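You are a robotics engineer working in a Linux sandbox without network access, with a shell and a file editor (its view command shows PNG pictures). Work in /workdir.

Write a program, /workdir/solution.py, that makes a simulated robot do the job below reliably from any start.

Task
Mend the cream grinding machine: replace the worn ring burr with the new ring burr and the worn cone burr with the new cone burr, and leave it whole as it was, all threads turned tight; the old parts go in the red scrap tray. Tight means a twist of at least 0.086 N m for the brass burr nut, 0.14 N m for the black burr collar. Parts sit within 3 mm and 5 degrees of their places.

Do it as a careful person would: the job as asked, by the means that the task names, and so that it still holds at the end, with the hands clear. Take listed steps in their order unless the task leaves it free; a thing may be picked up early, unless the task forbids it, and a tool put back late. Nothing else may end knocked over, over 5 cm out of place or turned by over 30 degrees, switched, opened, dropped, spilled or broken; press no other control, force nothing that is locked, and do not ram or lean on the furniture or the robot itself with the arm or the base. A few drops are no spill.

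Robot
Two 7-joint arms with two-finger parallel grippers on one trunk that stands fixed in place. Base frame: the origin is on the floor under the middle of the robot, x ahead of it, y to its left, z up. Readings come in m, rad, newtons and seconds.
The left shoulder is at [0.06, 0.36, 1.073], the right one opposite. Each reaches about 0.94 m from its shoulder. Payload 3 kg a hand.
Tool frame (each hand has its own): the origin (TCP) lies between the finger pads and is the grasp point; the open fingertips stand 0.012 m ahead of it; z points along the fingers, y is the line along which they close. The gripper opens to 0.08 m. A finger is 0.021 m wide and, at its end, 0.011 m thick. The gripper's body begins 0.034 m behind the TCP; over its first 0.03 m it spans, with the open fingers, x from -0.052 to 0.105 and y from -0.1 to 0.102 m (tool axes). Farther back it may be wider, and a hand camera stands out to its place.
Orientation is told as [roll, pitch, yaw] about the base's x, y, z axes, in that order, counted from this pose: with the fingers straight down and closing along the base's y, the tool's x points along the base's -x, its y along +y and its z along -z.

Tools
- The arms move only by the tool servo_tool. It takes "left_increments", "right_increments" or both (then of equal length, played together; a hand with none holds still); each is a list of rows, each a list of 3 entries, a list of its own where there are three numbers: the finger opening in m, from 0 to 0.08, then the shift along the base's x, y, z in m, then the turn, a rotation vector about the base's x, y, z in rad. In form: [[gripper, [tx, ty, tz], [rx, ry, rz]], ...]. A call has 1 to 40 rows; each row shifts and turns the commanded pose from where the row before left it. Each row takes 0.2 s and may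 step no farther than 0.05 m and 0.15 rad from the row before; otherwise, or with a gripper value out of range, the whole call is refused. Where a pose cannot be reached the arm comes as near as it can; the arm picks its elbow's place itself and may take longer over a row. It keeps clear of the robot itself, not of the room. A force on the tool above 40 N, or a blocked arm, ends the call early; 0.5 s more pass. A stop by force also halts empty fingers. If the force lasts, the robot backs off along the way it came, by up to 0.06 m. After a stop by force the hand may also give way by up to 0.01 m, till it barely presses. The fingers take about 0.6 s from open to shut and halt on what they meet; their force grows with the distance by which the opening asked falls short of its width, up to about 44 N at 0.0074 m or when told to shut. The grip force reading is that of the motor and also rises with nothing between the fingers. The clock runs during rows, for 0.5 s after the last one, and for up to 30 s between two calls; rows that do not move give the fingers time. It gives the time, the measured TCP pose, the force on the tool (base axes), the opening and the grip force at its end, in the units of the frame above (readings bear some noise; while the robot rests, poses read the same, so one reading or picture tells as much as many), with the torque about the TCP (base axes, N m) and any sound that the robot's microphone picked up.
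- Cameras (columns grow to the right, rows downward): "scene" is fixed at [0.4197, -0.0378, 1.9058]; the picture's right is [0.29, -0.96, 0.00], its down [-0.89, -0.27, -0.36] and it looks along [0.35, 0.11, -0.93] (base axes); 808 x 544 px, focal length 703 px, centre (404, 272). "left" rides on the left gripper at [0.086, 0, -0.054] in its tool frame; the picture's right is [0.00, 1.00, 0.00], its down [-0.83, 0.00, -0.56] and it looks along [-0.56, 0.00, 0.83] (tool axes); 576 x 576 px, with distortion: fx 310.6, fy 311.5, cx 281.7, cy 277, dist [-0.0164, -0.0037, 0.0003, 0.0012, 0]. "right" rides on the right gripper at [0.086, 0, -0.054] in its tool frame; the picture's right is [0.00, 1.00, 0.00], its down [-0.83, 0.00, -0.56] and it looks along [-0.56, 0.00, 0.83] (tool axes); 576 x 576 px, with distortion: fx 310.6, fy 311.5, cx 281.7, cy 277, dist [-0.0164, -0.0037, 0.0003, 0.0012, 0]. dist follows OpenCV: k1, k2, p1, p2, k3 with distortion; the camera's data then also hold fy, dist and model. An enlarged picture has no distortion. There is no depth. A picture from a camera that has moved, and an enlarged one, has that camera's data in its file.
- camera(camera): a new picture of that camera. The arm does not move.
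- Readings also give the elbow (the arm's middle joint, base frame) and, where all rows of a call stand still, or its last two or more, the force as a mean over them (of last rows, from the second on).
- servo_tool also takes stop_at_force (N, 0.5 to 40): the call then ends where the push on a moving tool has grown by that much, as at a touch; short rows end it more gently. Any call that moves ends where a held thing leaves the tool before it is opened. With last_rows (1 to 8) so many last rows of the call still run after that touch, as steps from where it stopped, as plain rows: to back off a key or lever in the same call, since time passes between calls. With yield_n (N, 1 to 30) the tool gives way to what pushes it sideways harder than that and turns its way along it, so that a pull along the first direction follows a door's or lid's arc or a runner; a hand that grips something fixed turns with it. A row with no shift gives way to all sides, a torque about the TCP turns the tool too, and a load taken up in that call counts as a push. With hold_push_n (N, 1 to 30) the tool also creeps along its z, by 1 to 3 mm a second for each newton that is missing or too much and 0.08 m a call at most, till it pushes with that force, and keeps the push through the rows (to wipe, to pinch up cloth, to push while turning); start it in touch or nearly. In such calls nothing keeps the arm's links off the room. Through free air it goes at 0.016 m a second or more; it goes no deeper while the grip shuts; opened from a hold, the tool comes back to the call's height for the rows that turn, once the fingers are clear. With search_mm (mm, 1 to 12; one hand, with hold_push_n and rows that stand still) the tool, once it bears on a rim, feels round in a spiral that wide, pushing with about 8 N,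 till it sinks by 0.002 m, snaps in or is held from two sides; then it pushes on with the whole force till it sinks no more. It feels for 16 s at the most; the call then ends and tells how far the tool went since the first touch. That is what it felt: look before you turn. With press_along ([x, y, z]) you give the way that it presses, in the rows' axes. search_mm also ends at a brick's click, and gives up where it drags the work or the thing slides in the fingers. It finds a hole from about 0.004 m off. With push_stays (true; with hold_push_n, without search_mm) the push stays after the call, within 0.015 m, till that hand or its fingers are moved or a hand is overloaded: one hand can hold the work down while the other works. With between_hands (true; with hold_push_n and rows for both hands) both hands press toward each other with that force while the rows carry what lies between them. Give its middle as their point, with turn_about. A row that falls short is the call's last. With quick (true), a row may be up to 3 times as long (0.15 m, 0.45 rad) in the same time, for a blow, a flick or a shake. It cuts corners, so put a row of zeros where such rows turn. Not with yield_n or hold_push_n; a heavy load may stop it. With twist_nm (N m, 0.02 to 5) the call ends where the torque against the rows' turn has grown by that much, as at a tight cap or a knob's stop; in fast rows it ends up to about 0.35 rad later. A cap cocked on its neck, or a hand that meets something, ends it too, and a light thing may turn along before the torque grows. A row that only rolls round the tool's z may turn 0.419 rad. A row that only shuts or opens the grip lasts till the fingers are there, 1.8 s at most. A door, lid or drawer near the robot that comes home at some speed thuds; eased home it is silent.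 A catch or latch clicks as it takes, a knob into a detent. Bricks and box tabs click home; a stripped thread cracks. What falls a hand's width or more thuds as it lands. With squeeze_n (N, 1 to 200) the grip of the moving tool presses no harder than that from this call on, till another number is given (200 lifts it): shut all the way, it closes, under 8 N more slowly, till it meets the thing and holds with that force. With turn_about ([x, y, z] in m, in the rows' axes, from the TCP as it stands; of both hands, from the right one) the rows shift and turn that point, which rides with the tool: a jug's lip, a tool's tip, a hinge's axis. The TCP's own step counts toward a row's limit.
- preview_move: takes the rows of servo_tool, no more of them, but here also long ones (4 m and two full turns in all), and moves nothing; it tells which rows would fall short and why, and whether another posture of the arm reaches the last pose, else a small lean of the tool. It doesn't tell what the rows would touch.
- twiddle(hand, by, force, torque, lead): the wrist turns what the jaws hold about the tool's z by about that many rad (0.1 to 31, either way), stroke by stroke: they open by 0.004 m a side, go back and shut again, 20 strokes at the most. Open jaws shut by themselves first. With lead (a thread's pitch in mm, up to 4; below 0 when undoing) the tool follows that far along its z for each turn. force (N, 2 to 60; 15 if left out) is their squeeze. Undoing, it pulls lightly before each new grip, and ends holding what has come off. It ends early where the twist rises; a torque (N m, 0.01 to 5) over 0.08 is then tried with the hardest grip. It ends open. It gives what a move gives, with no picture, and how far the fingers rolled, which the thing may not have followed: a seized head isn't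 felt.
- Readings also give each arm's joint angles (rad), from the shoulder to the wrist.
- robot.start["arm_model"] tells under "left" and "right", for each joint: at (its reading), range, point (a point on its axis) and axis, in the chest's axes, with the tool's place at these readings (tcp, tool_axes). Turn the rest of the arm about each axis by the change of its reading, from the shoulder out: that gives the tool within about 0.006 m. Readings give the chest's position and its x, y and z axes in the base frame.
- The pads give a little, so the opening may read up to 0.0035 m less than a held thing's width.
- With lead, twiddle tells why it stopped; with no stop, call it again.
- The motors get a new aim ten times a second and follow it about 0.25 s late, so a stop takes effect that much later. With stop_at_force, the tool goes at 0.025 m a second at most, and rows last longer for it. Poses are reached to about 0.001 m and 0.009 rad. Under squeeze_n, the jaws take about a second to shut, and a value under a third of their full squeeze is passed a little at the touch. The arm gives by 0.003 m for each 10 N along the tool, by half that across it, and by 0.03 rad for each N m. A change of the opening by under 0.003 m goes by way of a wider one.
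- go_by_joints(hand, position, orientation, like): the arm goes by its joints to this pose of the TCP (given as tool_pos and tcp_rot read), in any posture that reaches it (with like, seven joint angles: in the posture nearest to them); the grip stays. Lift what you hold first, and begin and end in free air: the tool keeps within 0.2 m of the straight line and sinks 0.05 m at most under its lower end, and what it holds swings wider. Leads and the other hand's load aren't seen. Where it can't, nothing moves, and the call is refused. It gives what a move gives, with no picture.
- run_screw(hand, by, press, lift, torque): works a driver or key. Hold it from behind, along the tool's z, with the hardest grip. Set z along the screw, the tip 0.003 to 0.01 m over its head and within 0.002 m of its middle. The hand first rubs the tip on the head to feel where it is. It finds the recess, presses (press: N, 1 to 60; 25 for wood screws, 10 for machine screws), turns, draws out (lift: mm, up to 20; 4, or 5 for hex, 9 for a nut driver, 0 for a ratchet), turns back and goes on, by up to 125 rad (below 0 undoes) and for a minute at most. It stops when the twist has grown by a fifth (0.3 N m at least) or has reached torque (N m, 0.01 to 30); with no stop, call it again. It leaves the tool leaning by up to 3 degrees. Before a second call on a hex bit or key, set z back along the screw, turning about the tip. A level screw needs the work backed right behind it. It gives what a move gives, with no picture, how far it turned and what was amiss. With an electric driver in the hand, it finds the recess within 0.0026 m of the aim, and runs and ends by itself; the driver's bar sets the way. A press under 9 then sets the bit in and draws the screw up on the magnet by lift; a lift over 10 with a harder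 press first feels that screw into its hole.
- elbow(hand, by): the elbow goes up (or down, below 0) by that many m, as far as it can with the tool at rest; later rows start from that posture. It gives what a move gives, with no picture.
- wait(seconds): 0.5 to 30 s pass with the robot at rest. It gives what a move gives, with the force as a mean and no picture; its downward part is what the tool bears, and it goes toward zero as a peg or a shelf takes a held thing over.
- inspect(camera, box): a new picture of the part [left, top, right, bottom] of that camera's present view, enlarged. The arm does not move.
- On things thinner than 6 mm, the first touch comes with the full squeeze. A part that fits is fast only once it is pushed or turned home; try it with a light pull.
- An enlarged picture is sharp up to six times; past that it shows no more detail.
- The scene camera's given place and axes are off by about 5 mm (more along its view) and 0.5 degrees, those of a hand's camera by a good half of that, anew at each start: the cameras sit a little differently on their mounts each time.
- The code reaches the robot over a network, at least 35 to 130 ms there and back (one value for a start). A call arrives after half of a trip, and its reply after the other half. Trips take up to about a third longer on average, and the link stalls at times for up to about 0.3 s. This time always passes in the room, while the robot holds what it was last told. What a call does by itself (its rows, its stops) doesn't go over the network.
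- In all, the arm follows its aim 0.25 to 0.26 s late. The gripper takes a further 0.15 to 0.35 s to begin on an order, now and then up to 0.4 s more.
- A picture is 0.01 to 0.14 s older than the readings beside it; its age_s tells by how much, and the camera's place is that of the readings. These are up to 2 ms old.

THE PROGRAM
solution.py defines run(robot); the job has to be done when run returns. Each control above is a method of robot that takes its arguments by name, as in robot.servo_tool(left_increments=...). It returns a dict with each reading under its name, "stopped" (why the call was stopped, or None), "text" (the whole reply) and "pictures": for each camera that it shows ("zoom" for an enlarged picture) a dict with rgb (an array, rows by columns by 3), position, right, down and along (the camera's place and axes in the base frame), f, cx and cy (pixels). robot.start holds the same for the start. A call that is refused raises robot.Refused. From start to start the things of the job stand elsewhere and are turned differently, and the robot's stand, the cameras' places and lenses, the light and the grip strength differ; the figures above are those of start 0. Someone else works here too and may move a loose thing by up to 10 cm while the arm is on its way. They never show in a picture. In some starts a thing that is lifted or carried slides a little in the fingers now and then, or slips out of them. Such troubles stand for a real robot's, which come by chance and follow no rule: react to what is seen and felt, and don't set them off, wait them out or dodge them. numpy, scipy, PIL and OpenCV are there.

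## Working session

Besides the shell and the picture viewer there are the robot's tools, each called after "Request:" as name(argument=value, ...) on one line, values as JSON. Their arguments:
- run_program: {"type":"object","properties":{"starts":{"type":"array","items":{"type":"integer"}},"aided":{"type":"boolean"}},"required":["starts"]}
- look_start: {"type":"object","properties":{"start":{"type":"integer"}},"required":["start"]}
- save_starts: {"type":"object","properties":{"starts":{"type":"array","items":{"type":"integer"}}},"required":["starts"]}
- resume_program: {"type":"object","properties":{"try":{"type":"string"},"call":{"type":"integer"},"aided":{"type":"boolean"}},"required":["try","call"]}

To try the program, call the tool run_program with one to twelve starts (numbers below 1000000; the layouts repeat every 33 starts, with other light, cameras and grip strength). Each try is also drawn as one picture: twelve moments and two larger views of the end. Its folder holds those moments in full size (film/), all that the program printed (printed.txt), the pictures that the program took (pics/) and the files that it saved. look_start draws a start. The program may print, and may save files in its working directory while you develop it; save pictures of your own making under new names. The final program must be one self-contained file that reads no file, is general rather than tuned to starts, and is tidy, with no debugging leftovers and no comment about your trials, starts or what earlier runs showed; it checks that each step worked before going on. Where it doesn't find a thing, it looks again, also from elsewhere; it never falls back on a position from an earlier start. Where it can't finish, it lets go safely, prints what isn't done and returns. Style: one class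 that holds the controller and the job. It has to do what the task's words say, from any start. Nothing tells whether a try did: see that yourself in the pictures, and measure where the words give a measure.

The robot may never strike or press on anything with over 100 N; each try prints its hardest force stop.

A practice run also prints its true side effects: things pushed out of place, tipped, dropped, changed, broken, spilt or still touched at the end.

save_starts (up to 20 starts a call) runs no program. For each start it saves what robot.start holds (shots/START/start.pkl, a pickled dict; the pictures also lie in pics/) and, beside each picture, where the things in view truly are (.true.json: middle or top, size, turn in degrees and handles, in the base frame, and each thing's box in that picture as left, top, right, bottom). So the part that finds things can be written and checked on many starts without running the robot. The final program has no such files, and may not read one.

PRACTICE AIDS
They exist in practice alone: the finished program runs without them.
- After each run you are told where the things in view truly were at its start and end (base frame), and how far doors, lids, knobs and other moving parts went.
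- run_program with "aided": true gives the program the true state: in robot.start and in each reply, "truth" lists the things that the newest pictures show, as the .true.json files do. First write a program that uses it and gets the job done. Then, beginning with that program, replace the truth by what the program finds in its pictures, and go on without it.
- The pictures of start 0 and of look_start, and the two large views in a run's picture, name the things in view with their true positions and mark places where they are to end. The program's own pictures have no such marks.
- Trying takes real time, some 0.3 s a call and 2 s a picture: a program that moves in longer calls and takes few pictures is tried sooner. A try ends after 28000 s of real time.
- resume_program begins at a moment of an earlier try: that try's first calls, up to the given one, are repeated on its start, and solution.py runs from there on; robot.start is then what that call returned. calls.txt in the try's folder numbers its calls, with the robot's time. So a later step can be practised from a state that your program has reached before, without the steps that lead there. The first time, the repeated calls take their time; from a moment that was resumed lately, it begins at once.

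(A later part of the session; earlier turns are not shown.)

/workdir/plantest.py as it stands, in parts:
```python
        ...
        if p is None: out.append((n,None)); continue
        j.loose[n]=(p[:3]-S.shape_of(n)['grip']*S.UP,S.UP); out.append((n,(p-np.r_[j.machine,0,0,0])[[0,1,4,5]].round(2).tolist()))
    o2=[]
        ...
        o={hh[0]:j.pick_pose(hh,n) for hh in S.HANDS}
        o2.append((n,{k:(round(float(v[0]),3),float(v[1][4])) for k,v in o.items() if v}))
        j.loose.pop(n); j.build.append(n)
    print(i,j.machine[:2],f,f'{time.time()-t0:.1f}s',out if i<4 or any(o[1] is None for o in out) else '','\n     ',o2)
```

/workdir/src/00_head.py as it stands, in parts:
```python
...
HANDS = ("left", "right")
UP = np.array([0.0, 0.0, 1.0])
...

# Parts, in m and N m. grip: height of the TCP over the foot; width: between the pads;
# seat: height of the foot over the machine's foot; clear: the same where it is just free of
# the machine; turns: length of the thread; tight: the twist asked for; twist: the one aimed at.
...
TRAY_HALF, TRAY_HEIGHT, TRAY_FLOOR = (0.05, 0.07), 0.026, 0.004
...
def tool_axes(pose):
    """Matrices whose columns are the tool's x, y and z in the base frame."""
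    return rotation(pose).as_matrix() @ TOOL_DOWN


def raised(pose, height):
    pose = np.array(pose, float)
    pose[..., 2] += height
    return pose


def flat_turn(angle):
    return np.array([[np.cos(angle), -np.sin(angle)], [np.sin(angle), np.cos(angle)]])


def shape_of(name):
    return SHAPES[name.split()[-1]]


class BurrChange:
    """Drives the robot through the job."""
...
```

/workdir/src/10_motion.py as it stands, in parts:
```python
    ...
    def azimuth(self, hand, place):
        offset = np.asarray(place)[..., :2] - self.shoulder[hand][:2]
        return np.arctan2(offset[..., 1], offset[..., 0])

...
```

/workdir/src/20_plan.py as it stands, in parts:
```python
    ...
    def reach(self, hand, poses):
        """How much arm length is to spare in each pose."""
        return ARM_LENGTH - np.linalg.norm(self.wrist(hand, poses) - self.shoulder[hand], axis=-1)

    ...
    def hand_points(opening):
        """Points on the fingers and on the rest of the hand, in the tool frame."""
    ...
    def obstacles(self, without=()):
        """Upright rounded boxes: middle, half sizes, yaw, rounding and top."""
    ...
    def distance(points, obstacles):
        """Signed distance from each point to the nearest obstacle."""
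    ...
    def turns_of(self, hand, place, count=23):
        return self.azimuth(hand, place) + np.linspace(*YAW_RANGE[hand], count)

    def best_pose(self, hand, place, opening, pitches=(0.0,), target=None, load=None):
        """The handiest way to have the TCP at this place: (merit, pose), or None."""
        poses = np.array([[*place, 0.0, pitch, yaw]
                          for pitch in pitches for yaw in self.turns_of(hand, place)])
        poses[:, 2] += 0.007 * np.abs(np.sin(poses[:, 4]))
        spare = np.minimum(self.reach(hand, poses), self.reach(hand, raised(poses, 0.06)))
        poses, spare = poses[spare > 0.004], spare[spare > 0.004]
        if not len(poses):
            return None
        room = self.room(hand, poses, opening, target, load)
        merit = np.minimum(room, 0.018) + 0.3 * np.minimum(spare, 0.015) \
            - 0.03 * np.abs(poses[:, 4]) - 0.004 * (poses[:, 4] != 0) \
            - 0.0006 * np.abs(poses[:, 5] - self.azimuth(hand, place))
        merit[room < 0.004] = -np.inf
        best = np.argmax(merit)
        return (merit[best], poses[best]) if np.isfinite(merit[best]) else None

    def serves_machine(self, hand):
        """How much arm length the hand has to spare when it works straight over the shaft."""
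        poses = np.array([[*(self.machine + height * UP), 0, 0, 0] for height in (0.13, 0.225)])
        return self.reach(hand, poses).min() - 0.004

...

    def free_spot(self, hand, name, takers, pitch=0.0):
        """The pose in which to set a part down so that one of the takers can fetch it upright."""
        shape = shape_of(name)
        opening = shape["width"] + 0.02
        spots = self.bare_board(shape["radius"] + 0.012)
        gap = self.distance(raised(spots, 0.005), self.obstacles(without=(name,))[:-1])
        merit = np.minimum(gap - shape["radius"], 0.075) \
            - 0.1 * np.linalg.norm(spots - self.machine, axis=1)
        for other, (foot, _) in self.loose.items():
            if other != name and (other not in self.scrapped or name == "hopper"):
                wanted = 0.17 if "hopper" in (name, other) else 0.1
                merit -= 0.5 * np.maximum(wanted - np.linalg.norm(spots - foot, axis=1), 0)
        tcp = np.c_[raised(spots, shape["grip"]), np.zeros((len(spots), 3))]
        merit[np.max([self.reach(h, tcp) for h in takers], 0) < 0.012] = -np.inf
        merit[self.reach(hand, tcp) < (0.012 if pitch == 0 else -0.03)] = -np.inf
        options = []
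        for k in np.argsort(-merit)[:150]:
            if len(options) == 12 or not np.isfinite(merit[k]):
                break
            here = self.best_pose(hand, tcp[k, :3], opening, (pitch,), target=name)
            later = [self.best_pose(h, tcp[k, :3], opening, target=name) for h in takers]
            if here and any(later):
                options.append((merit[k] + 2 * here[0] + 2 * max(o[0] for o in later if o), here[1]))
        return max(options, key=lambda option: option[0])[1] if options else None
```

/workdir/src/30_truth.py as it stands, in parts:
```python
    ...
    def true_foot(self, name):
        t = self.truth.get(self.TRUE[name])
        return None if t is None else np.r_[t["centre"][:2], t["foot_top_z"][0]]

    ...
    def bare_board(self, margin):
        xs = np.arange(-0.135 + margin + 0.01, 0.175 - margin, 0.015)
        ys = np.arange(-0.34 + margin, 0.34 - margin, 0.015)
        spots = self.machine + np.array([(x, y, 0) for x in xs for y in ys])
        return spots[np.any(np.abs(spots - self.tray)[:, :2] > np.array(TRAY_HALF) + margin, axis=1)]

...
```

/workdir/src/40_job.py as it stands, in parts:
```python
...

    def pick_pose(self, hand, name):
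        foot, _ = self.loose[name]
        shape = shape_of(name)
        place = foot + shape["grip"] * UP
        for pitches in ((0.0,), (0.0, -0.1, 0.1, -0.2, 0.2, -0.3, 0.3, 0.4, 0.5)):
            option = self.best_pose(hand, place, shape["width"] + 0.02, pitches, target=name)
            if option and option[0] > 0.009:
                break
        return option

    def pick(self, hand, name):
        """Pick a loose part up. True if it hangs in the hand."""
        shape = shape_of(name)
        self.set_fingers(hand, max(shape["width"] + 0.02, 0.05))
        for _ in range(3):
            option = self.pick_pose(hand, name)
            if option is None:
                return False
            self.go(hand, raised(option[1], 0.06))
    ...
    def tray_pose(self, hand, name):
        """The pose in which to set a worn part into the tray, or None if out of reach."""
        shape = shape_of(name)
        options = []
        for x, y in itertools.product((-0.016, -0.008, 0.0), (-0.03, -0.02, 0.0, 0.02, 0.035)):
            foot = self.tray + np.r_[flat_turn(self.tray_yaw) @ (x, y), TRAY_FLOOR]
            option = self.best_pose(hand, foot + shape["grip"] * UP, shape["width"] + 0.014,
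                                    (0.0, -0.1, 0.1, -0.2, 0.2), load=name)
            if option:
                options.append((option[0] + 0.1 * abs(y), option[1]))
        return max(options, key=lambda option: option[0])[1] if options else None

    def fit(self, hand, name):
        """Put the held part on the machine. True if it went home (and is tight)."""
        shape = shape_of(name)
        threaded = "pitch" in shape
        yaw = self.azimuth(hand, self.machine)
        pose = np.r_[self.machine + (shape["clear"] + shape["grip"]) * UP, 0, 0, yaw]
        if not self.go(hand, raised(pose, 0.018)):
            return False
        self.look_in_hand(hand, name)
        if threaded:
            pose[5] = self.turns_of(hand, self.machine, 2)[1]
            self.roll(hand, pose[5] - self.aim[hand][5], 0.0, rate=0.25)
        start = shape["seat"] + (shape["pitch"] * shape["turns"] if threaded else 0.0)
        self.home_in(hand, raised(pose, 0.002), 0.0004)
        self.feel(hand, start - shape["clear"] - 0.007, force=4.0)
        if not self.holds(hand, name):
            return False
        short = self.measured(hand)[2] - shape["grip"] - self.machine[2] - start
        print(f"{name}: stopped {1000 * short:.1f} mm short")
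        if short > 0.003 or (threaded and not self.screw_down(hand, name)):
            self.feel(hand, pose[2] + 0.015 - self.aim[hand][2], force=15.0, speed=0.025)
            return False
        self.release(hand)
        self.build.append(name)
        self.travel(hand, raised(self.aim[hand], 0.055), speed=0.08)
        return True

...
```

```bash
cd /workdir && cat > dbg1.py <<'E'
import pickle, json, time, numpy as np, solution as S
np.set_printoptions(precision=3,suppress=True,linewidth=200)
class R: Refused=Exception
for i in [0,2,19]:
    r=R(); r.start=pickle.load(open(f'shots/{i}/start.pkl','rb'))
    T={}
    for c in ['scene','left','right']:
        for t in json.load(open(f'shots/{i}/pics/000_{c}.true.json'))['things']: T[t['name']]=t
    j=S.BurrChange(r); j.truth=T
    j.machine=j.true_foot('collar')-0.114*S.UP; j.tray=np.array(T['scrap']['top'])-0.004*S.UP
    for n in('new ring','new cone'): j.loose[n]=(j.true_foot(n),S.UP)
    print(i, {k:v[0]-j.machine for k,v in j.loose.items()})
    print(' stage first', j.free_spot('left','worn ring',['right'])-np.r_[j.machine,0,0,0])
    for n in reversed(S.OLD_BUILD):
        j.build.remove(n)
        p=j.free_spot('left',n,['right'] if n.startswith('worn') else ['left'])
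        print(' ',n,None if p is None else p-np.r_[j.machine,0,0,0])
        if p is not None and not n.startswith('worn'): j.loose[n]=(p[:3]-S.shape_of(n)['grip']*S.UP,S.UP)
print([ (t['name'],t.get('top'),t.get('size')) for t in T.values() if 'table' in t['name'] or 'board' in t['name'] or 'bench' in t['name']])
print(list(T))
E
python3 dbg1.py
```

```text
0 {'new ring': array([0.06 , 0.225, 0.   ]), 'new cone': array([-0.108,  0.133,  0.   ])}
 stage first [-0.09  -0.155  0.023  0.     0.    -1.414]
  hopper [-0.069 -0.164  0.043  0.     0.    -1.164]
  collar [-0.068  0.257  0.024  0.     0.    -0.113]
  worn ring None
  nut [-0.013  0.148  0.015  0.     0.    -1.722]
  worn cone None
2 {'new ring': array([-0.007,  0.096,  0.   ]), 'new cone': array([-0.114,  0.206,  0.   ])}
 stage first [-0.09  -0.155  0.023  0.     0.    -1.413]
  hopper [-0.069 -0.164  0.043  0.     0.    -1.164]
  collar [ 0.052  0.212  0.024  0.     0.    -0.161]
  worn ring None
  nut [-0.042  0.283  0.015  0.     0.    -0.072]
  worn cone None
19 {'new ring': array([-0.034,  0.24 ,  0.   ]), 'new cone': array([-0.084,  0.13 ,  0.   ])}
 stage first [-0.09  -0.155  0.023  0.     0.    -1.414]
  hopper [-0.069 -0.164  0.043  0.     0.    -1.164]
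  collar [0.067 0.167 0.024 0.    0.    0.756]
  worn ring None
  nut [0.047 0.313 0.015 0.    0.    0.214]
  worn cone None
[]
['new cone burr', 'new ring burr', 'bean hopper', 'black burr collar', 'walnut hopper lid', 'scrap']
```

View /workdir/start0/pics/000_scene.png

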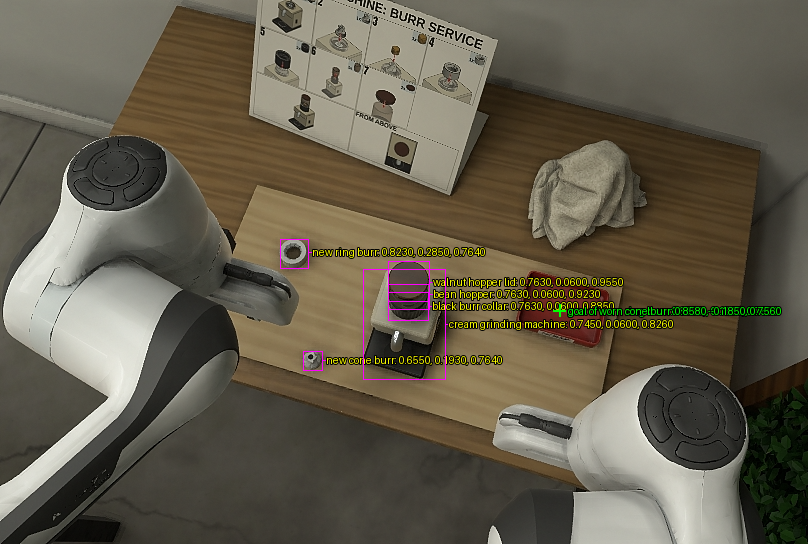

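```bash
cd /workdir && python3 - <<'E'
p='src/20_plan.py'; s=open(p).read()
s=s.replace("""        merit[np.max([self.reach(h, tcp) for h in takers], 0) < 0.012] = -np.inf
""","""        if "right" not in takers:  # keep room to hand the worn parts over
            merit -= np.maximum(self.reach("right", tcp) + 0.02, 0)
        merit[np.max([self.reach(h, tcp) for h in takers], 0) < 0.012] = -np.inf
""")
open(p,'w').write(s)
E
cat > build.sh <<'E'
#!/bin/sh
cd /workdir && cat src/00_head.py src/10_motion.py src/20_plan.py src/30_truth.py src/40_job.py src/90_dev.py > solution.py && python3 -c "import solution"
E
chmod +x build.sh && ./build.sh && python3 plantest.py
```

```text
0 [0.763 0.06 ] ['left'] 3.7s [('hopper', [-0.08, 0.29, 0.0, -0.07]), ('collar', [0.01, 0.14, 0.0, -1.49]), ('stage', [-0.09, -0.15, -1.41]), ('worn ring', [0.09, -0.24, -0.2, 0.02]), ('nut', [0.08, 0.31, 0.0, -0.03]), ('stage', [-0.07, -0.15, 0.8]), ('worn cone', None)] 
      [('new cone', {'l': (0.022, 0.0), 'r': (0.01, 0.2)}), ('nut', {'l': (0.022, 0.0)}), ('new ring', {'l': (0.022, 0.0)}), ('collar', {'l': (0.022, 0.0)}), ('hopper', {'l': (0.022, 0.0)})]
1 [0.713 0.01 ] ['left', 'right'] 3.5s [('hopper', [-0.07, -0.16, 0.0, 0.63]), ('collar', [-0.07, -0.3, 0.0, 0.9]), ('worn ring', [0.1, -0.24, 0.0, 0.21]), ('nut', [-0.1, 0.19, 0.0, 0.84]), ('worn cone', None)] 
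      [('new cone', {'l': (0.022, 0.0), 'r': (0.022, 0.0)}), ('nut', {'l': (0.022, 0.0), 'r': (0.022, 0.0)}), ('new ring', {'l': (0.022, 0.0)}), ('collar', {'r': (0.022, 0.0)}), ('hopper', {'l': (0.022, 0.0), 'r': (0.022, 0.0)})]
2 [0.763 0.06 ] ['left'] 2.6s [('hopper', [0.08, 0.24, 0.0, -0.12]), ('collar', [-0.04, 0.29, 0.0, -0.06]), ('stage', [-0.09, -0.15, -1.41]), ('worn ring', [0.09, -0.24, -0.2, 0.02]), ('nut', [-0.09, 0.13, 0.0, -0.8]), ('stage', [-0.07, -0.15, 0.8]), ('worn cone', None)] 
      [('new cone', {'l': (0.022, 0.0), 'r': (0.003, 0.4)}), ('nut', {'l': (0.022, 0.0), 'r': (0.003, 0.4)}), ('new ring', {}), ('collar', {'l': (0.022, 0.0)}), ('hopper', {'l': (0.022, 0.0)})]
3 [ 0.763 -0.04 ] ['right'] 2.2s [('hopper', [-0.07, -0.16, 0.0, 0.77]), ('collar', [-0.08, -0.3, 0.0, 0.81]), ('worn ring', [0.09, -0.24, 0.0, 0.14]), ('nut', [-0.1, 0.13, 0.0, -0.52]), ('worn cone', None)] 
      [('new cone', {'l': (0.022, 0.0)}), ('nut', {'l': (0.022, 0.0), 'r': (0.022, 0.0)}), ('new ring', {'l': (0.022, 0.0), 'r': (0.007, -0.3)}), ('collar', {'r': (0.022, 0.0)}), ('hopper', {'l': (-0.006, 0.5), 'r': (0.022, 0.0)})]
4 [ 0.763 -0.04 ] ['right'] 2.1s [('hopper', [-0.07, -0.16, 0.0, 0.77]), ('collar', [-0.08, 0.15, 0.0, -0.76]), ('worn ring', [0.09, -0.24, 0.0, 0.14]), ('nut', [-0.04, -0.32, 0.0, 0.05]), ('worn cone', None)] 
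      [('new cone', {'l': (0.022, 0.0)}), ('nut', {'r': (0.022, 0.0)}), ('new ring', {'l': (0.022, 0.0)}), ('collar', {'l': (0.022, 0.0), 'r': (0.022, 0.0)}), ('hopper', {'l': (-0.006, 0.5), 'r': (0.022, 0.0)})]
5 [ 0.713 -0.09 ] ['left', 'right'] 2.4s [('hopper', [-0.07, -0.16, 0.0, 0.71]), ('collar', [-0.07, 0.17, 0.0, 1.17]), ('worn ring', [0.1, -0.25, 0.0, 0.08]), ('nut', [-0.1, 0.28, 0.0, 1.08]), ('worn cone', None)] 
      [('new cone', {'l': (0.005, -0.2)}), ('nut', {'l': (0.022, 0.0), 'r': (0.022, 0.0)}), ('new ring', {'l': (0.021, 0.0)}), ('collar', {'l': (0.022, 0.0), 'r': (0.022, 0.0)}), ('hopper', {'l': (-0.007, 0.4), 'r': (0.022, 0.0)})]
6 [ 0.763 -0.04 ] ['right'] 1.4s [('hopper', [-0.07, -0.16, 0.0, 0.77]), ('collar', [-0.08, 0.15, 0.0, -0.76]), ('worn ring', [0.09, -0.24, 0.0, 0.14]), ('nut', [-0.04, -0.32, 0.0, 0.05]), ('worn cone', None)] 
      [('new cone', {}), ('nut', {'r': (0.022, 0.0)}), ('new ring', {'l': (0.022, 0.0)}), ('collar', {'l': (0.022, 0.0), 'r': (0.022, 0.0)}), ('hopper', {'l': (-0.007, 0.4), 'r': (0.022, 0.0)})]
7 [0.713 0.01 ] ['left', 'right'] 2.2s [('hopper', [-0.07, -0.16, 0.0, 0.63]), ('collar', [-0.08, 0.15, 0.0, -0.67]), ('worn ring', [0.1, -0.24, 0.0, 0.21]), ('nut', [-0.04, -0.32, 0.0, 0.13]), ('worn cone', None)] 
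      [('new cone', {'l': (0.022, 0.0)}), ('nut', {'r': (0.022, 0.0)}), ('new ring', {'l': (0.015, -0.1)}), ('collar', {'l': (0.022, 0.0), 'r': (0.022, 0.0)}), ('hopper', {'l': (0.022, 0.0), 'r': (0.022, 0.0)})]
8 [0.713 0.01 ] ['left', 'right'] 4.2s [('hopper', [-0.07, -0.16, 0.0, 0.63]), ('collar', [-0.07, -0.3, 0.0, 0.9]), ('worn ring', [0.1, -0.24, 0.0, 0.21]), ('nut', [0.08, -0.12, 0.0, 1.83]), ('worn cone', None)] 
      [('new cone', {'l': (0.022, 0.0), 'r': (0.022, 0.0)}), ('nut', {'r': (0.021, 0.0)}), ('new ring', {'l': (0.022, 0.0), 'r': (0.011, -0.2)}), ('collar', {'r': (0.022, 0.0)}), ('hopper', {'l': (0.022, 0.0), 'r': (0.022, 0.0)})]
9 [ 0.763 -0.04 ] ['right'] 3.2s [('hopper', [-0.07, -0.16, 0.0, 0.77]), ('collar', [-0.08, -0.3, 0.0, 0.81]), ('worn ring', [0.09, -0.24, 0.0, 0.14]), ('nut', [-0.1, 0.1, 0.0, -0.8]), ('worn cone', None)] 
      [('new cone', {'l': (0.022, 0.0), 'r': (0.022, 0.0)}), ('nut', {'l': (0.018, 0.0), 'r': (0.017, 0.0)}), ('new ring', {'l': (0.022, 0.0), 'r': (0.004, 0.4)}), ('collar', {'r': (0.022, 0.0)}), ('hopper', {'l': (-0.006, 0.5), 'r': (0.022, 0.0)})]
10 [ 0.713 -0.04 ] ['left', 'right'] 2.6s [('hopper', [-0.07, -0.16, 0.0, 0.79]), ('collar', [-0.07, 0.17, 0.0, 1.23]), ('worn ring', [0.1, -0.24, 0.0, 0.15]), ('nut', [-0.04, -0.32, 0.0, 0.05]), ('worn cone', None)] 
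      [('new cone', {'l': (0.022, 0.0)}), ('nut', {'r': (0.022, 0.0)}), ('new ring', {'l': (0.022, 0.0)}), ('collar', {'l': (0.022, 0.0), 'r': (0.022, 0.0)}), ('hopper', {'l': (0.013, -0.1), 'r': (0.022, 0.0)})]
11 [ 0.713 -0.09 ] ['left', 'right'] 2.3s [('hopper', [-0.07, -0.16, 0.0, 0.71]), ('collar', [-0.02, 0.14, 0.0, -1.33]), ('worn ring', [0.1, -0.25, 0.0, 0.08]), ('nut', [-0.04, -0.32, 0.0, -0.03]), ('worn cone', None)] 
      [('new cone', {'l': (0.022, 0.0), 'r': (0.022, 0.0)}), ('nut', {'r': (0.022, 0.0)}), ('new ring', {'l': (0.022, 0.0), 'r': (0.013, -0.1)}), ('collar', {'l': (0.022, 0.0), 'r': (0.021, 0.0)}), ('hopper', {'l': (-0.007, 0.4), 'r': (0.022, 0.0)})]
12 [0.713 0.06 ] ['left', 'right'] 3.3s [('hopper', [-0.07, -0.16, 0.0, 0.7]), ('collar', [-0.08, -0.3, 0.0, 0.74]), ('worn ring', [0.1, -0.24, 0.0, 0.28]), ('nut', [-0.09, 0.12, 0.0, -1.14]), ('worn cone', None)] 
      [('new cone', {'l': (0.022, 0.0), 'r': (-0.001, 0.4)}), ('nut', {'l': (0.021, 0.0), 'r': (0.021, 0.0)}), ('new ring', {'l': (0.022, 0.0), 'r': (0.022, 0.0)}), ('collar', {'l': (0.011, -0.2), 'r': (0.022, 0.0)}), ('hopper', {'l': (0.022, 0.0), 'r': (0.022, 0.0)})]
13 [ 0.763 -0.04 ] ['right'] 1.9s [('hopper', [-0.07, -0.16, 0.0, 0.77]), ('collar', [-0.08, -0.3, 0.0, 0.81]), ('worn ring', [0.09, -0.24, 0.0, 0.14]), ('nut', [-0.1, 0.18, 0.0, 0.74]), ('worn cone', None)] 
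      [('new cone', {'l': (0.022, 0.0), 'r': (0.022, 0.0)}), ('nut', {'l': (0.022, 0.0), 'r': (0.022, 0.0)}), ('new ring', {'l': (0.022, 0.0)}), ('collar', {'r': (0.022, 0.0)}), ('hopper', {'l': (-0.006, 0.5), 'r': (0.022, 0.0)})]
14 [0.713 0.01 ] ['left', 'right'] 3.8s [('hopper', [-0.07, -0.16, 0.0, 0.63]), ('collar', [-0.07, -0.3, 0.0, 0.9]), ('worn ring', [0.1, -0.24, 0.0, 0.21]), ('nut', [0.08, -0.12, 0.0, 1.83]), ('worn cone', None)] 
      [('new cone', {'l': (0.022, 0.0), 'r': (0.022, 0.0)}), ('nut', {'r': (0.021, 0.0)}), ('new ring', {'l': (0.011, -0.2)}), ('collar', {'r': (0.022, 0.0)}), ('hopper', {'l': (0.022, 0.0), 'r': (0.022, 0.0)})]
15 [0.713 0.01 ] ['left', 'right'] 3.8s [('hopper', [-0.07, -0.25, 0.0, 0.24]), ('collar', [0.08, -0.12, 0.0, 2.08]), ('worn ring', [0.1, -0.24, 0.0, 0.21]), ('nut', [-0.1, -0.14, 0.0, 1.17]), ('worn cone', None)] 
      [('new cone', {}), ('nut', {'l': (0.022, 0.0), 'r': (0.022, 0.0)}), ('new ring', {'l': (0.022, 0.0), 'r': (0.021, 0.0)}), ('collar', {'r': (0.021, 0.0)}), ('hopper', {'l': (0.009, -0.3), 'r': (0.022, 0.0)})]
16 [0.713 0.01 ] ['left', 'right'] 3.5s [('hopper', [-0.07, -0.16, 0.0, 0.63]), ('collar', [-0.07, -0.3, 0.0, 0.9]), ('worn ring', [0.1, -0.24, 0.0, 0.21]), ('nut', [-0.1, 0.19, 0.0, 0.84]), ('worn cone', None)] 
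      [('new cone', {'l': (0.015, 0.0), 'r': (0.014, 0.0)}), ('nut', {'l': (0.022, 0.0), 'r': (0.022, 0.0)}), ('new ring', {'l': (0.022, 0.0)}), ('collar', {'r': (0.022, 0.0)}), ('hopper', {'l': (0.022, 0.0), 'r': (0.022, 0.0)})]
17 [0.713 0.01 ] ['left', 'right'] 4.0s [('hopper', [-0.07, -0.16, 0.0, 0.63]), ('collar', [-0.07, -0.3, 0.0, 0.9]), ('worn ring', [0.1, -0.24, 0.0, 0.21]), ('nut', [-0.1, 0.12, 0.0, -0.69]), ('worn cone', None)] 
      [('new cone', {'l': (0.022, 0.0), 'r': (0.022, 0.0)}), ('nut', {'l': (0.022, 0.0), 'r': (0.022, 0.0)}), ('new ring', {'l': (0.004, -0.1)}), ('collar', {'r': (0.022, 0.0)}), ('hopper', {'l': (0.022, 0.0), 'r': (0.022, 0.0)})]
18 [0.763 0.01 ] ['left', 'right'] 3.7s [('hopper', [-0.07, -0.16, 0.0, 0.6]), ('collar', [-0.07, -0.3, 0.0, 0.89]), ('worn ring', [0.09, -0.24, -0.1, 0.2]), ('nut', [-0.1, 0.1, 0.0, -0.75]), ('worn cone', None)] 
      [('new cone', {'l': (0.022, 0.0)}), ('nut', {'l': (0.017, 0.0), 'r': (0.015, 0.0)}), ('new ring', {'l': (0.022, 0.0)}), ('collar', {'r': (0.022, 0.0)}), ('hopper', {'l': (0.012, -0.1), 'r': (0.022, 0.0)})]
19 [0.763 0.06 ] ['left'] 3.6s [('hopper', [0.08, 0.2, 0.0, -0.18]), ('collar', [-0.08, 0.29, 0.0, -0.07]), ('stage', [-0.09, -0.15, -1.41]), ('worn ring', [0.09, -0.24, -0.2, 0.02]), ('nut', [0.06, 0.31, 0.0, -1.25]), ('stage', [-0.07, -0.15, 0.8]), ('worn cone', None)] 
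      [('new cone', {'l': (0.022, 0.0), 'r': (0.0, 0.4)}), ('nut', {'l': (0.022, 0.0)}), ('new ring', {'l': (0.022, 0.0)}), ('collar', {'l': (0.022, 0.0)}), ('hopper', {'l': (0.022, 0.0)})]
20 [ 0.713 -0.04 ] ['left', 'right'] 2.2s [('hopper', [-0.07, -0.16, 0.0, 0.79]), ('collar', [-0.08, 0.21, 0.0, 0.8]), ('worn ring', [0.1, -0.24, 0.0, 0.15]), ('nut', [-0.04, -0.32, 0.0, 0.05]), ('worn cone', None)] 
      [('new cone', {'l': (0.013, -0.1)}), ('nut', {'r': (0.022, 0.0)}), ('new ring', {'l': (0.022, 0.0)}), ('collar', {'l': (0.022, 0.0), 'r': (0.022, 0.0)}), ('hopper', {'l': (0.013, -0.1), 'r': (0.022, 0.0)})]
21 [0.713 0.01 ] ['left', 'right'] 2.2s [('hopper', [-0.07, -0.16, 0.0, 0.63]), ('collar', [-0.08, 0.17, 0.0, 1.29]), ('worn ring', [0.1, -0.24, 0.0, 0.21]), ('nut', [-0.04, -0.32, 0.0, 0.13]), ('worn cone', None)] 
      [('new cone', {'l': (0.009, 0.0), 'r': (0.011, 0.0)}), ('nut', {'r': (0.022, 0.0)}), ('new ring', {}), ('collar', {'l': (0.022, 0.0), 'r': (0.022, 0.0)}), ('hopper', {'l': (0.022, 0.0), 'r': (0.022, 0.0)})]
22 [0.713 0.01 ] ['left', 'right'] 2.5s [('hopper', [-0.07, -0.16, 0.0, 0.63]), ('collar', [-0.08, 0.15, 0.0, -0.67]), ('worn ring', [0.1, -0.24, 0.0, 0.21]), ('nut', [-0.04, -0.32, 0.0, 0.13]), ('worn cone', None)] 
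      [('new cone', {'l': (0.015, -0.1)}), ('nut', {'r': (0.022, 0.0)}), ('new ring', {'l': (0.022, 0.0)}), ('collar', {'l': (0.022, 0.0), 'r': (0.022, 0.0)}), ('hopper', {'l': (0.022, 0.0), 'r': (0.022, 0.0)})]
23 [0.763 0.01 ] ['left', 'right'] 2.9s [('hopper', [-0.07, -0.16, 0.0, 0.6]), ('collar', [-0.07, -0.3, 0.0, 0.89]), ('worn ring', [0.09, -0.24, -0.1, 0.2]), ('nut', [-0.1, 0.13, 0.0, -0.72]), ('worn cone', None)] 
      [('new cone', {'l': (0.022, 0.0)}), ('nut', {'l': (0.022, 0.0), 'r': (0.022, 0.0)}), ('new ring', {'l': (0.01, -0.2)}), ('collar', {'r': (0.022, 0.0)}), ('hopper', {'l': (0.012, -0.1), 'r': (0.022, 0.0)})]
24 [0.763 0.01 ] ['left', 'right'] 2.9s [('hopper', [-0.07, -0.16, 0.0, 0.6]), ('collar', [-0.07, -0.3, 0.0, 0.89]), ('worn ring', [0.09, -0.24, -0.1, 0.2]), ('nut', [0.0, -0.32, 0.0, 0.12]), ('worn cone', None)] 
      [('new cone', {'l': (0.022, 0.0)}), ('nut', {'r': (0.015, 0.0)}), ('new ring', {'l': (0.022, 0.0), 'r': (0.012, -0.1)}), ('collar', {'r': (0.022, 0.0)}), ('hopper', {'l': (0.012, -0.1), 'r': (0.022, 0.0)})]
25 [0.713 0.06 ] ['left', 'right'] 2.9s [('hopper', [-0.07, -0.16, 0.0, 0.7]), ('collar', [-0.08, -0.3, 0.0, 0.74]), ('worn ring', [0.1, -0.24, 0.0, 0.28]), ('nut', [0.08, -0.14, 0.0, 1.63]), ('worn cone', None)] 
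      [('new cone', {'l': (0.022, 0.0), 'r': (0.015, -0.1)}), ('nut', {'r': (0.021, 0.0)}), ('new ring', {'l': (0.016, 0.0)}), ('collar', {'l': (0.011, -0.2), 'r': (0.022, 0.0)}), ('hopper', {'l': (0.022, 0.0), 'r': (0.022, 0.0)})]
26 [0.713 0.01 ] ['left', 'right'] 2.2s [('hopper', [-0.07, -0.16, 0.0, 0.63]), ('collar', [-0.08, 0.17, 0.0, 1.29]), ('worn ring', [0.1, -0.24, 0.0, 0.21]), ('nut', [-0.04, -0.32, 0.0, 0.13]), ('worn cone', None)] 
      [('new cone', {'l': (0.022, 0.0)}), ('nut', {'r': (0.022, 0.0)}), ('new ring', {'l': (0.009, -0.1)}), ('collar', {'l': (0.022, 0.0), 'r': (0.022, 0.0)}), ('hopper', {'l': (0.022, 0.0), 'r': (0.022, 0.0)})]
27 [0.713 0.01 ] ['left', 'right'] 3.1s [('hopper', [-0.07, -0.16, 0.0, 0.63]), ('collar', [-0.07, -0.3, 0.0, 0.9]), ('worn ring', [0.1, -0.24, 0.0, 0.21]), ('nut', [-0.1, 0.16, 0.0, 1.3]), ('worn cone', None)] 
      [('new cone', {'l': (-0.001, -0.3)}), ('nut', {'l': (0.022, 0.0), 'r': (0.022, 0.0)}), ('new ring', {'l': (0.022, 0.0), 'r': (0.009, -0.3)}), ('collar', {'r': (0.022, 0.0)}), ('hopper', {'l': (0.022, 0.0), 'r': (0.022, 0.0)})]
28 [0.713 0.01 ] ['left', 'right'] 2.6s [('hopper', [-0.07, -0.16, 0.0, 0.63]), ('collar', [-0.07, -0.3, 0.0, 0.9]), ('worn ring', [0.1, -0.24, 0.0, 0.21]), ('nut', [-0.1, 0.19, 0.0, 0.84]), ('worn cone', None)] 
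      [('new cone', {'l': (0.022, 0.0), 'r': (0.022, 0.0)}), ('nut', {'l': (0.022, 0.0), 'r': (0.022, 0.0)}), ('new ring', {'l': (0.011, 0.0)}), ('collar', {'r': (0.022, 0.0)}), ('hopper', {'l': (0.022, 0.0), 'r': (0.022, 0.0)})]
29 [0.713 0.01 ] ['left', 'right'] 2.9s [('hopper', [-0.07, -0.16, 0.0, 0.63]), ('collar', [-0.07, -0.3, 0.0, 0.9]), ('worn ring', [0.1, -0.24, 0.0, 0.21]), ('nut', [0.08, -0.12, 0.0, 1.83]), ('worn cone', None)] 
      [('new cone', {'l': (0.022, 0.0), 'r': (0.022, 0.0)}), ('nut', {'r': (0.021, 0.0)}), ('new ring', {'l': (0.022, 0.0)}), ('collar', {'r': (0.022, 0.0)}), ('hopper', {'l': (0.022, 0.0), 'r': (0.022, 0.0)})]
30 [ 0.763 -0.04 ] ['right'] 1.3s [('hopper', [-0.07, -0.16, 0.0, 0.77]), ('collar', [-0.08, 0.17, 0.0, 1.2]), ('worn ring', [0.09, -0.24, 0.0, 0.14]), ('nut', [-0.04, -0.32, 0.0, 0.05]), ('worn cone', None)] 
      [('new cone', {'l': (0.022, 0.0)}), ('nut', {'r': (0.022, 0.0)}), ('new ring', {'l': (0.007, -0.3)}), ('collar', {'l': (0.022, 0.0), 'r': (0.022, 0.0)}), ('hopper', {'l': (-0.006, 0.5), 'r': (0.022, 0.0)})]
31 [0.713 0.06 ] ['left', 'right'] 2.8s [('hopper', [-0.07, -0.16, 0.0, 0.7]), ('collar', [-0.08, -0.3, 0.0, 0.74]), ('worn ring', [0.1, -0.24, 0.0, 0.28]), ('nut', [-0.1, 0.12, 0.0, -0.64]), ('worn cone', None)] 
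      [('new cone', {'l': (0.022, 0.0), 'r': (0.003, 0.4)}), ('nut', {'l': (0.022, 0.0), 'r': (0.022, 0.0)}), ('new ring', {'l': (0.022, 0.0)}), ('collar', {'l': (0.011, -0.2), 'r': (0.022, 0.0)}), ('hopper', {'l': (0.022, 0.0), 'r': (0.022, 0.0)})]
32 [ 0.763 -0.04 ] ['right'] 1.5s [('hopper', [-0.07, -0.16, 0.0, 0.77]), ('collar', [-0.08, 0.17, 0.0, 1.2]), ('worn ring', [0.09, -0.24, 0.0, 0.14]), ('nut', [-0.04, -0.32, 0.0, 0.05]), ('worn cone', None)] 
      [('new cone', {'l': (-0.005, -0.3)}), ('nut', {'r': (0.022, 0.0)}), ('new ring', {'l': (0.022, 0.0)}), ('collar', {'l': (0.022, 0.0), 'r': (0.022, 0.0)}), ('hopper', {'l': (-0.006, 0.5), 'r': (0.022, 0.0)})]
```

```bash
cd /workdir && python3 - <<'E'
p='src/40_job.py'; s=open(p).read()
old=s[s.index("        options = []\n        for x, y in itertools.product((-0.016"):s.index("    def fit(self")]
new='''        options = []
        for x, y in itertools.product((-0.016, -0.008, 0.0), np.linspace(-0.04, 0.04, 9)):
            foot = self.tray + np.r_[flat_turn(self.tray_yaw) @ (x, y), TRAY_FLOOR]
            option = self.best_pose(hand, foot + shape["grip"] * UP, shape["width"] + 0.012,
                                    (0.0, -0.1, 0.1, -0.2, 0.2), load=name)
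            if option:
                options.append((option[0] + (0.0 if self.scrapped else 0.5 * abs(y)), option[1]))
        return max(options, key=lambda option: option[0])[1] if options else None

'''
s=s.replace(old,new)
s=s.replace("(0.0, -0.1, 0.1, -0.2, 0.2, -0.3, 0.3, 0.4, 0.5)):","np.linspace(-0.6, 0.6, 13).round(1)):")
open(p,'w').write(s)
E
sed -i 's/out if i<4 or any(o\[1\] is None for o in out) else/[o for o in out if o[0].startswith("worn")] if i<6 or any(o[1] is None for o in out) else/; s/(p-np.r_\[j.machine,0,0,0\])\[\[0,1,4,5\]\].round(2)/(p-np.r_[j.machine,0,0,0])[[0,1,4,5]].round(3)/' plantest.py
./build.sh && python3 plantest.py | cut -c1-230 | awk 'NR<=12 || /None/ || /\{\}/ {print}'
```

```text
0 [0.763 0.06 ] ['left'] 2.5s [('worn ring', [0.087, -0.255, -0.1, 0.008]), ('worn cone', None)] 
      [('new cone', {'l': (0.022, 0.0), 'r': (0.01, 0.2)}), ('nut', {'l': (0.022, 0.0)}), ('new ring', {'l': (0.022, 0.0)}), ('collar', {'l': (0.022, 0.0)}), ('hopper', {'l': (0.022, 0.0)})]
1 [0.713 0.01 ] ['left', 'right'] 3.6s [('worn ring', [0.095, -0.275, 0.0, -1.044]), ('worn cone', [0.095, -0.215, 0.0, 1.466])] 
      [('new cone', {'l': (0.022, 0.0), 'r': (0.022, 0.0)}), ('nut', {'l': (0.022, 0.0), 'r': (0.022, 0.0)}), ('new ring', {'l': (0.022, 0.0)}), ('collar', {'l': (-0.011, -0.5), 'r': (0.022, 0.0)}), ('hopper', {'l': (0.022, 0.0), 
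2 [0.763 0.06 ] ['left'] 2.5s [('worn ring', [0.087, -0.255, -0.1, 0.008]), ('worn cone', None)] 
      [('new cone', {'l': (0.022, 0.0), 'r': (0.004, -0.4)}), ('nut', {'l': (0.022, 0.0), 'r': (0.003, 0.4)}), ('new ring', {'l': (-0.008, -0.4)}), ('collar', {'l': (0.022, 0.0)}), ('hopper', {'l': (0.022, 0.0)})]
3 [ 0.763 -0.04 ] ['right'] 2.9s [('worn ring', [0.087, -0.255, 0.0, 0.128]), ('worn cone', [0.087, -0.205, 0.0, 1.649])] 
      [('new cone', {'l': (0.022, 0.0)}), ('nut', {'l': (0.022, 0.0), 'r': (0.022, 0.0)}), ('new ring', {'l': (0.022, 0.0), 'r': (0.007, -0.3)}), ('collar', {'r': (0.022, 0.0)}), ('hopper', {'l': (-0.002, 0.6), 'r': (0.022, 0.0)})
4 [ 0.763 -0.04 ] ['right'] 3.0s [('worn ring', [0.087, -0.255, 0.0, 0.128]), ('worn cone', [0.087, -0.205, 0.0, 1.649])] 
      [('new cone', {'l': (0.022, 0.0)}), ('nut', {'r': (0.022, 0.0)}), ('new ring', {'l': (0.022, 0.0)}), ('collar', {'l': (0.022, 0.0), 'r': (0.022, 0.0)}), ('hopper', {'l': (-0.002, 0.6), 'r': (0.022, 0.0)})]
5 [ 0.713 -0.09 ] ['left', 'right'] 4.7s [('worn ring', [0.095, -0.235, 0.0, 0.579]), ('worn cone', [0.095, -0.285, 0.0, -1.434])] 
      [('new cone', {'l': (0.005, -0.2)}), ('nut', {'l': (0.022, 0.0), 'r': (0.022, 0.0)}), ('new ring', {'l': (0.021, 0.0)}), ('collar', {'l': (0.022, 0.0), 'r': (0.022, 0.0)}), ('hopper', {'l': (-0.007, -0.4), 'r': (0.022, 0.0)}
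      [('new cone', {}), ('nut', {'r': (0.022, 0.0)}), ('new ring', {'l': (0.022, 0.0), 'r': (-0.013, 0.6)}), ('collar', {'l': (0.022, 0.0), 'r': (0.022, 0.0)}), ('hopper', {'l': (-0.002, 0.6), 'r': (0.022, 0.0)})]
      [('new cone', {}), ('nut', {'l': (0.022, 0.0), 'r': (0.022, 0.0)}), ('new ring', {'l': (0.022, 0.0), 'r': (0.021, 0.0)}), ('collar', {'r': (0.021, 0.0)}), ('hopper', {'l': (0.009, -0.3), 'r': (0.022, 0.0)})]
19 [0.763 0.06 ] ['left'] 3.9s [('worn ring', [0.087, -0.255, -0.1, 0.008]), ('worn cone', None)] 
      [('new cone', {'l': (0.009, 0.0), 'r': (0.011, 0.0)}), ('nut', {'r': (0.022, 0.0)}), ('new ring', {}), ('collar', {'l': (0.022, 0.0), 'r': (0.022, 0.0)}), ('hopper', {'l': (0.022, 0.0), 'r': (0.022, 0.0)})]
```

```bash
cd /workdir && ls runs runs/003/pics | head -60; cat mont.py; python3 - <<'E'
import json
for c in ['scene','left','right']:
    d=json.load(open(f'/workdir/shots/21/pics/000_{c}.true.json'))
    for t in d['things']: print(c,t)
E
```

```text
runs:
003_start0
004_start0
005_start0
006_start0
007_start0
008_start0
009_start0
010_start0
011_start3
import sys, cv2, numpy as np
def mont(files, out, cols=3, size=576, rot=False, label=True):
    ims=[]
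    for f in files:
        im=cv2.imread(f)
        if rot: im=im[::-1,::-1].copy()
        s=size/max(im.shape[:2]); im=cv2.resize(im,None,fx=s,fy=s,interpolation=cv2.INTER_AREA if s<1 else cv2.INTER_CUBIC)
        c=np.zeros((size,size,3),np.uint8); c[:im.shape[0],:im.shape[1]]=im[:size,:size]
        if label: cv2.putText(c,'/'.join(f.split('/')[-3::2])[:-4],(4,16),0,0.5,(0,255,255),1)
        ims.append(c)
    while len(ims)%cols: ims.append(np.zeros_like(ims[0]))
    cv2.imwrite(out,np.vstack([np.hstack(ims[i:i+cols]) for i in range(0,len(ims),cols)]))
if __name__=='__main__':
    out,cols,size,rot=sys.argv[1],int(sys.argv[2]),int(sys.argv[3]),int(sys.argv[4])
    mont(sys.argv[5:],out,cols,size,rot)
scene {'name': 'new cone burr', 'centre': [0.587, 0.06, 0.764], 'size': [0.032, 0.032, 0.024], 'yaw': -82.0, 'tilt': 0, 'foot_top_z': [0.752, 0.776], 'box': [377, 325, 393, 340]}
scene {'name': 'new ring burr', 'centre': [0.819, 0.008, 0.764], 'size': [0.046, 0.046, 0.024], 'yaw': -33.0, 'tilt': 0, 'foot_top_z': [0.752, 0.776], 'box': [397, 209, 419, 231]}
scene {'name': 'bean hopper', 'centre': [0.713, 0.01, 0.923], 'size': [0.058, 0.058, 0.062], 'yaw': -90.0, 'tilt': 0, 'foot_top_z': [0.892, 0.954], 'box': [393, 252, 424, 267]}
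scene {'name': 'black burr collar', 'centre': [0.713, 0.01, 0.885], 'size': [0.06, 0.06, 0.038], 'yaw': -90.0, 'tilt': 0, 'foot_top_z': [0.866, 0.904], 'box': [393, 256, 424, 273]}
scene {'name': 'walnut hopper lid', 'centre': [0.713, 0.01, 0.955], 'size': [0.058, 0.058, 0.014], 'yaw': -90.0, 'tilt': 0, 'foot_top_z': [0.948, 0.962], 'box': [393, 230, 425, 262]}
scene {'name': 'scrap', 'top': [0.808, -0.235, 0.756], 'size': [0.134, 0.094], 'yaw': -90.0}
left {'name': 'new cone burr', 'centre': [0.587, 0.06, 0.764], 'size': [0.032, 0.032, 0.024], 'yaw': -82.0, 'tilt': 0, 'foot_top_z': [0.752, 0.776], 'box': [160, 176, 181, 197]}
left {'name': 'new ring burr', 'centre': [0.819, 0.008, 0.764], 'size': [0.046, 0.046, 0.024], 'yaw': -33.0, 'tilt': 0, 'foot_top_z': [0.752, 0.776], 'box': [160, 302, 180, 320]}
left {'name': 'bean hopper', 'centre': [0.713, 0.01, 0.923], 'size': [0.058, 0.058, 0.062], 'yaw': -90.0, 'tilt': 0, 'foot_top_z': [0.892, 0.954], 'box': [83, 298, 141, 346]}
left {'name': 'black burr collar', 'centre': [0.713, 0.01, 0.885], 'size': [0.06, 0.06, 0.038], 'yaw': -90.0, 'tilt': 0, 'foot_top_z': [0.866, 0.904], 'box': [100, 280, 153, 323]}
left {'name': 'walnut hopper lid', 'centre': [0.713, 0.01, 0.955], 'size': [0.058, 0.058, 0.014], 'yaw': -90.0, 'tilt': 0, 'foot_top_z': [0.948, 0.962], 'box': [77, 322, 129, 360]}
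left {'name': 'scrap', 'top': [0.808, -0.235, 0.756], 'size': [0.134, 0.094], 'yaw': -90.0}
right {'name': 'new cone burr', 'centre': [0.587, 0.06, 0.764], 'size': [0.032, 0.032, 0.024], 'yaw': -82.0, 'tilt': 0, 'foot_top_z': [0.752, 0.776], 'box': [429, 170, 453, 192]}
right {'name': 'new ring burr', 'centre': [0.819, 0.008, 0.764], 'size': [0.046, 0.046, 0.024], 'yaw': -33.0, 'tilt': 0, 'foot_top_z': [0.752, 0.776], 'box': [368, 295, 391, 315]}
right {'name': 'bean hopper', 'centre': [0.713, 0.01, 0.923], 'size': [0.058, 0.058, 0.062], 'yaw': -90.0, 'tilt': 0, 'foot_top_z': [0.892, 0.954], 'box': [405, 290, 461, 336]}
right {'name': 'black burr collar', 'centre': [0.713, 0.01, 0.885], 'size': [0.06, 0.06, 0.038], 'yaw': -90.0, 'tilt': 0, 'foot_top_z': [0.866, 0.904], 'box': [394, 273, 445, 316]}
right {'name': 'walnut hopper lid', 'centre': [0.713, 0.01, 0.955], 'size': [0.058, 0.058, 0.014], 'yaw': -90.0, 'tilt': 0, 'foot_top_z': [0.948, 0.962], 'box': [415, 313, 466, 351]}
right {'name': 'scrap', 'top': [0.808, -0.235, 0.756], 'size': [0.134, 0.094], 'yaw': -90.0}ls: cannot access 'runs/003/pics': No such file or directory
```

```bash
cd /workdir && python3 - <<'E'
p='src/20_plan.py'; s=open(p).read()
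old=s[s.index("    def best_pose("):s.index("    def serves_machine")]
new='''    def best_pose(self, hand, place, opening, tilts=UPRIGHT, target=None, load=None):
        """The handiest way to have the TCP at this place: (merit, pose), or None."""
        poses = np.array([[*place, *tilt, yaw] for tilt in tilts for yaw in self.turns_of(hand, place)])
        poses[:, 2] += np.abs(np.sin(poses[:, 3:5])) @ (opening / 2, 0.007)
        spare = np.minimum(self.reach(hand, poses), self.reach(hand, raised(poses, 0.06)))
        poses, spare = poses[spare > 0.004], spare[spare > 0.004]
        if not len(poses):
            return None
        room = self.room(hand, poses, opening, target, load)
        merit = np.minimum(room, 0.018) + 0.3 * np.minimum(spare, 0.015) \\
            - np.abs(poses[:, 3:5]) @ (0.05, 0.03) - 0.004 * poses[:, 3:5].any(1) \\
            - 0.0006 * np.abs(poses[:, 5] - self.azimuth(hand, place))
        merit[room < 0.003] = -np.inf
        best = np.argmax(merit)
        return (merit[best], poses[best]) if np.isfinite(merit[best]) else None

    def pick_pose(self, hand, name):
        """How the hand can best get at a loose part: (merit, pose), or None."""
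        shape = shape_of(name)
        place = self.loose[name][0] + shape["grip"] * UP
        for tilts in (UPRIGHT, PITCHED, LEANING):
            option = self.best_pose(hand, place, shape["width"] + 0.02, tilts, target=name)
            if option and option[0] > (0.009 if tilts is UPRIGHT else 0.0):
                break
        return option

'''
s=s.replace(old,new)
old=s[s.index("    def free_spot("):]
new='''    def free_spot(self, hand, name, takers, pitch=0.0):
        """The pose in which to set a part down so that one of the takers can fetch it upright."""
        shape = shape_of(name)
        opening = shape["width"] + 0.02
        spots = self.bare_board(shape["radius"] + 0.012)
        gap = self.distance(raised(spots, 0.005), self.obstacles(without=(name,))[:-1])
        merit = np.minimum(gap - shape["radius"], 0.075) \\
            - 0.1 * np.linalg.norm(spots - self.machine, axis=1)
        for other, (foot, _) in self.loose.items():
            if other == name or (other in self.scrapped and name != "hopper"):
                continue
            wanted = 0.17 if "hopper" in (name, other) else 0.1
            merit -= 0.5 * np.maximum(wanted - np.linalg.norm(spots - foot, axis=1), 0)
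            options = [o for o in (self.pick_pose(h, other) for h in HANDS) if o]
            if options and other not in self.scrapped:
                pose = max(options, key=lambda option: option[0])[1]
                points = pose[:3] + np.vstack(self.hand_points(0.08)) @ tool_axes(pose).T
                points = points[points[:, 2] < self.machine[2] + shape["height"] + 0.01]
                gap = np.linalg.norm(spots[:, None, :2] - points[:, :2], axis=2).min(1)
                merit[gap < shape["radius"] + 0.015] -= 0.1
        tcp = np.c_[raised(spots, shape["grip"]), np.zeros((len(spots), 3))]
        if "right" not in takers:  # keep room to hand the worn parts over
            merit -= np.maximum(self.reach("right", tcp) + 0.02, 0)
        merit[np.max([self.reach(h, tcp) for h in takers], 0) < 0.012] = -np.inf
        merit[self.reach(hand, tcp) < (0.012 if pitch == 0 else -0.03)] = -np.inf
        options = []
        for k in np.argsort(-merit)[:200]:
            if len(options) == 12 or not np.isfinite(merit[k]):
                break
            here = self.best_pose(hand, tcp[k, :3], opening, [(0.0, pitch)], target=name)
            later = [self.best_pose(h, tcp[k, :3], opening, target=name) for h in takers]
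            if here and any(later):
                options.append((merit[k] + 2 * here[0] + 2 * max(o[0] for o in later if o), here[1]))
        return max(options, key=lambda option: option[0])[1] if options else None

'''
s=s.replace(old,new)
open(p,'w').write(s)
p='src/40_job.py'; s=open(p).read()
old=s[s.index("    def pick_pose("):s.index("    def pick(self")]
s=s.replace(old,'')
s=s.replace("""                                    (0.0, -0.1, 0.1, -0.2, 0.2), load=name)""","""                                    SLIGHT, load=name)""")
open(p,'w').write(s)
p='src/00_head.py'; s=open(p).read()
s=s.replace("""
# Parts, in m""","""UPRIGHT = [(0.0, 0.0)]  # choices of the tool's roll and pitch
SLIGHT = UPRIGHT + [(0.0, -0.15), (0.0, 0.15), (-0.15, 0.0), (0.15, 0.0)]
PITCHED = [(0.0, pitch / 10) for pitch in range(-5, 6)]
LEANING = [(roll / 10, pitch / 10) for roll in range(-3, 4) for pitch in range(-6, 7)]

# Parts, in m""",1)
open(p,'w').write(s)
E
sed -i 's/float(v\[1\]\[4\]))/v[1][3:5].round(1).tolist())/' plantest.py
./build.sh && python3 plantest.py > plan.out; cut -c1-260 plan.out | awk 'NR<=2 || /None/ || /\{\}/ {print}'; grep -o "('new [a-z]*', {[^}]*})" plan.out | grep -v "\[0.0, 0.0\]"; grep -o " [0-9.]*s " plan.out | tr -d '\n'
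```

```text
Traceback (most recent call last):
  File "/workdir/plantest.py", line 20, in <module>
    else: p=j.free_spot(h,n,f)
            ~~~~~~~~~~~^^^^^^^
  File "/workdir/solution.py", line 366, in free_spot
    gap = np.linalg.norm(spots[:, None, :2] - points[:, :2], axis=2).min(1)
ValueError: zero-size array to reduction operation minimum which has no identity
```

```bash
cd /workdir && python3 - <<'E'
p='src/20_plan.py'; s=open(p).read()
s=s.replace("gap = np.linalg.norm(spots[:, None, :2] - points[:, :2], axis=2).min(1)","gap = np.linalg.norm(spots[:, None, :2] - points[:, :2], axis=2).min(1, initial=1)")
open(p,'w').write(s)
E
./build.sh && python3 plantest.py > plan.out; cut -c1-260 plan.out | awk 'NR<=2 || /None/ || /\{\}/ {print}'; grep -o "('new [a-z]*', {[^}]*})" plan.out | grep -v "\[0.0, 0.0\]"; grep -o " [0-9.]*s " plan.out | tr -d '\n'
```

```text
0 [0.763 0.06 ] ['left'] 6.4s [('worn ring', [0.079, -0.265, 0.0, -0.002]), ('worn cone', [0.095, -0.215, 0.0, 1.513])] 
      [('new cone', {'l': (0.022, [0.0, 0.0]), 'r': (0.01, [0.0, 0.2])}), ('nut', {'l': (0.022, [0.0, 0.0])}), ('new ring', {'l': (0.022, [0.0, 0.0])}), ('collar', {'l': (0.022, [0.0, 0.0])}), ('hopper', {'l': (0.022, [0.0, 0.0])})]
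      [('new cone', {'l': (0.009, [0.0, 0.0]), 'r': (0.011, [0.0, 0.0])}), ('nut', {'r': (0.022, [0.0, 0.0])}), ('new ring', {}), ('collar', {'l': (0.022, [0.0, 0.0]), 'r': (0.022, [0.0, 0.0])}), ('hopper', {'l': (0.022, [0.0, 0.0]), 'r': (0.022, [0.0, 0.0])})
('new ring', {'l': (-0.008, [0.0, -0.4])})
('new cone', {'l': (-0.002, [0.1, -0.4])})
('new ring', {'l': (0.015, [0.0, -0.1])})
('new ring', {'l': (0.011, [0.0, -0.2])})
('new cone', {'r': (-0.021, [-0.2, -0.5])})
('new ring', {'l': (0.004, [0.0, -0.1])})
('new cone', {'l': (0.013, [0.0, -0.1])})
('new ring', {})
('new cone', {'l': (0.015, [0.0, -0.1])})
('new ring', {'l': (0.01, [0.0, -0.2])})
('new ring', {'l': (0.009, [0.0, -0.1])})
('new cone', {'l': (-0.001, [0.0, -0.3]), 'r': (-0.005, [0.0, -0.4])})
('new ring', {'l': (0.007, [0.0, -0.3])})
('new cone', {'l': (-0.005, [0.0, -0.3])})
 6.4s  5.9s  10.5s  5.3s  3.9s  7.6s  5.4s  5.2s  6.9s  5.4s  4.9s  6.1s  7.6s  4.6s  5.6s  12.3s  5.4s  4.0s  3.8s  3.6s  3.8s  4.5s  3.6s  4.1s  3.3s  4.8s  4.3s  9.5s  6.4s  6.6s  3.7s  5.4s  5.0s 
```

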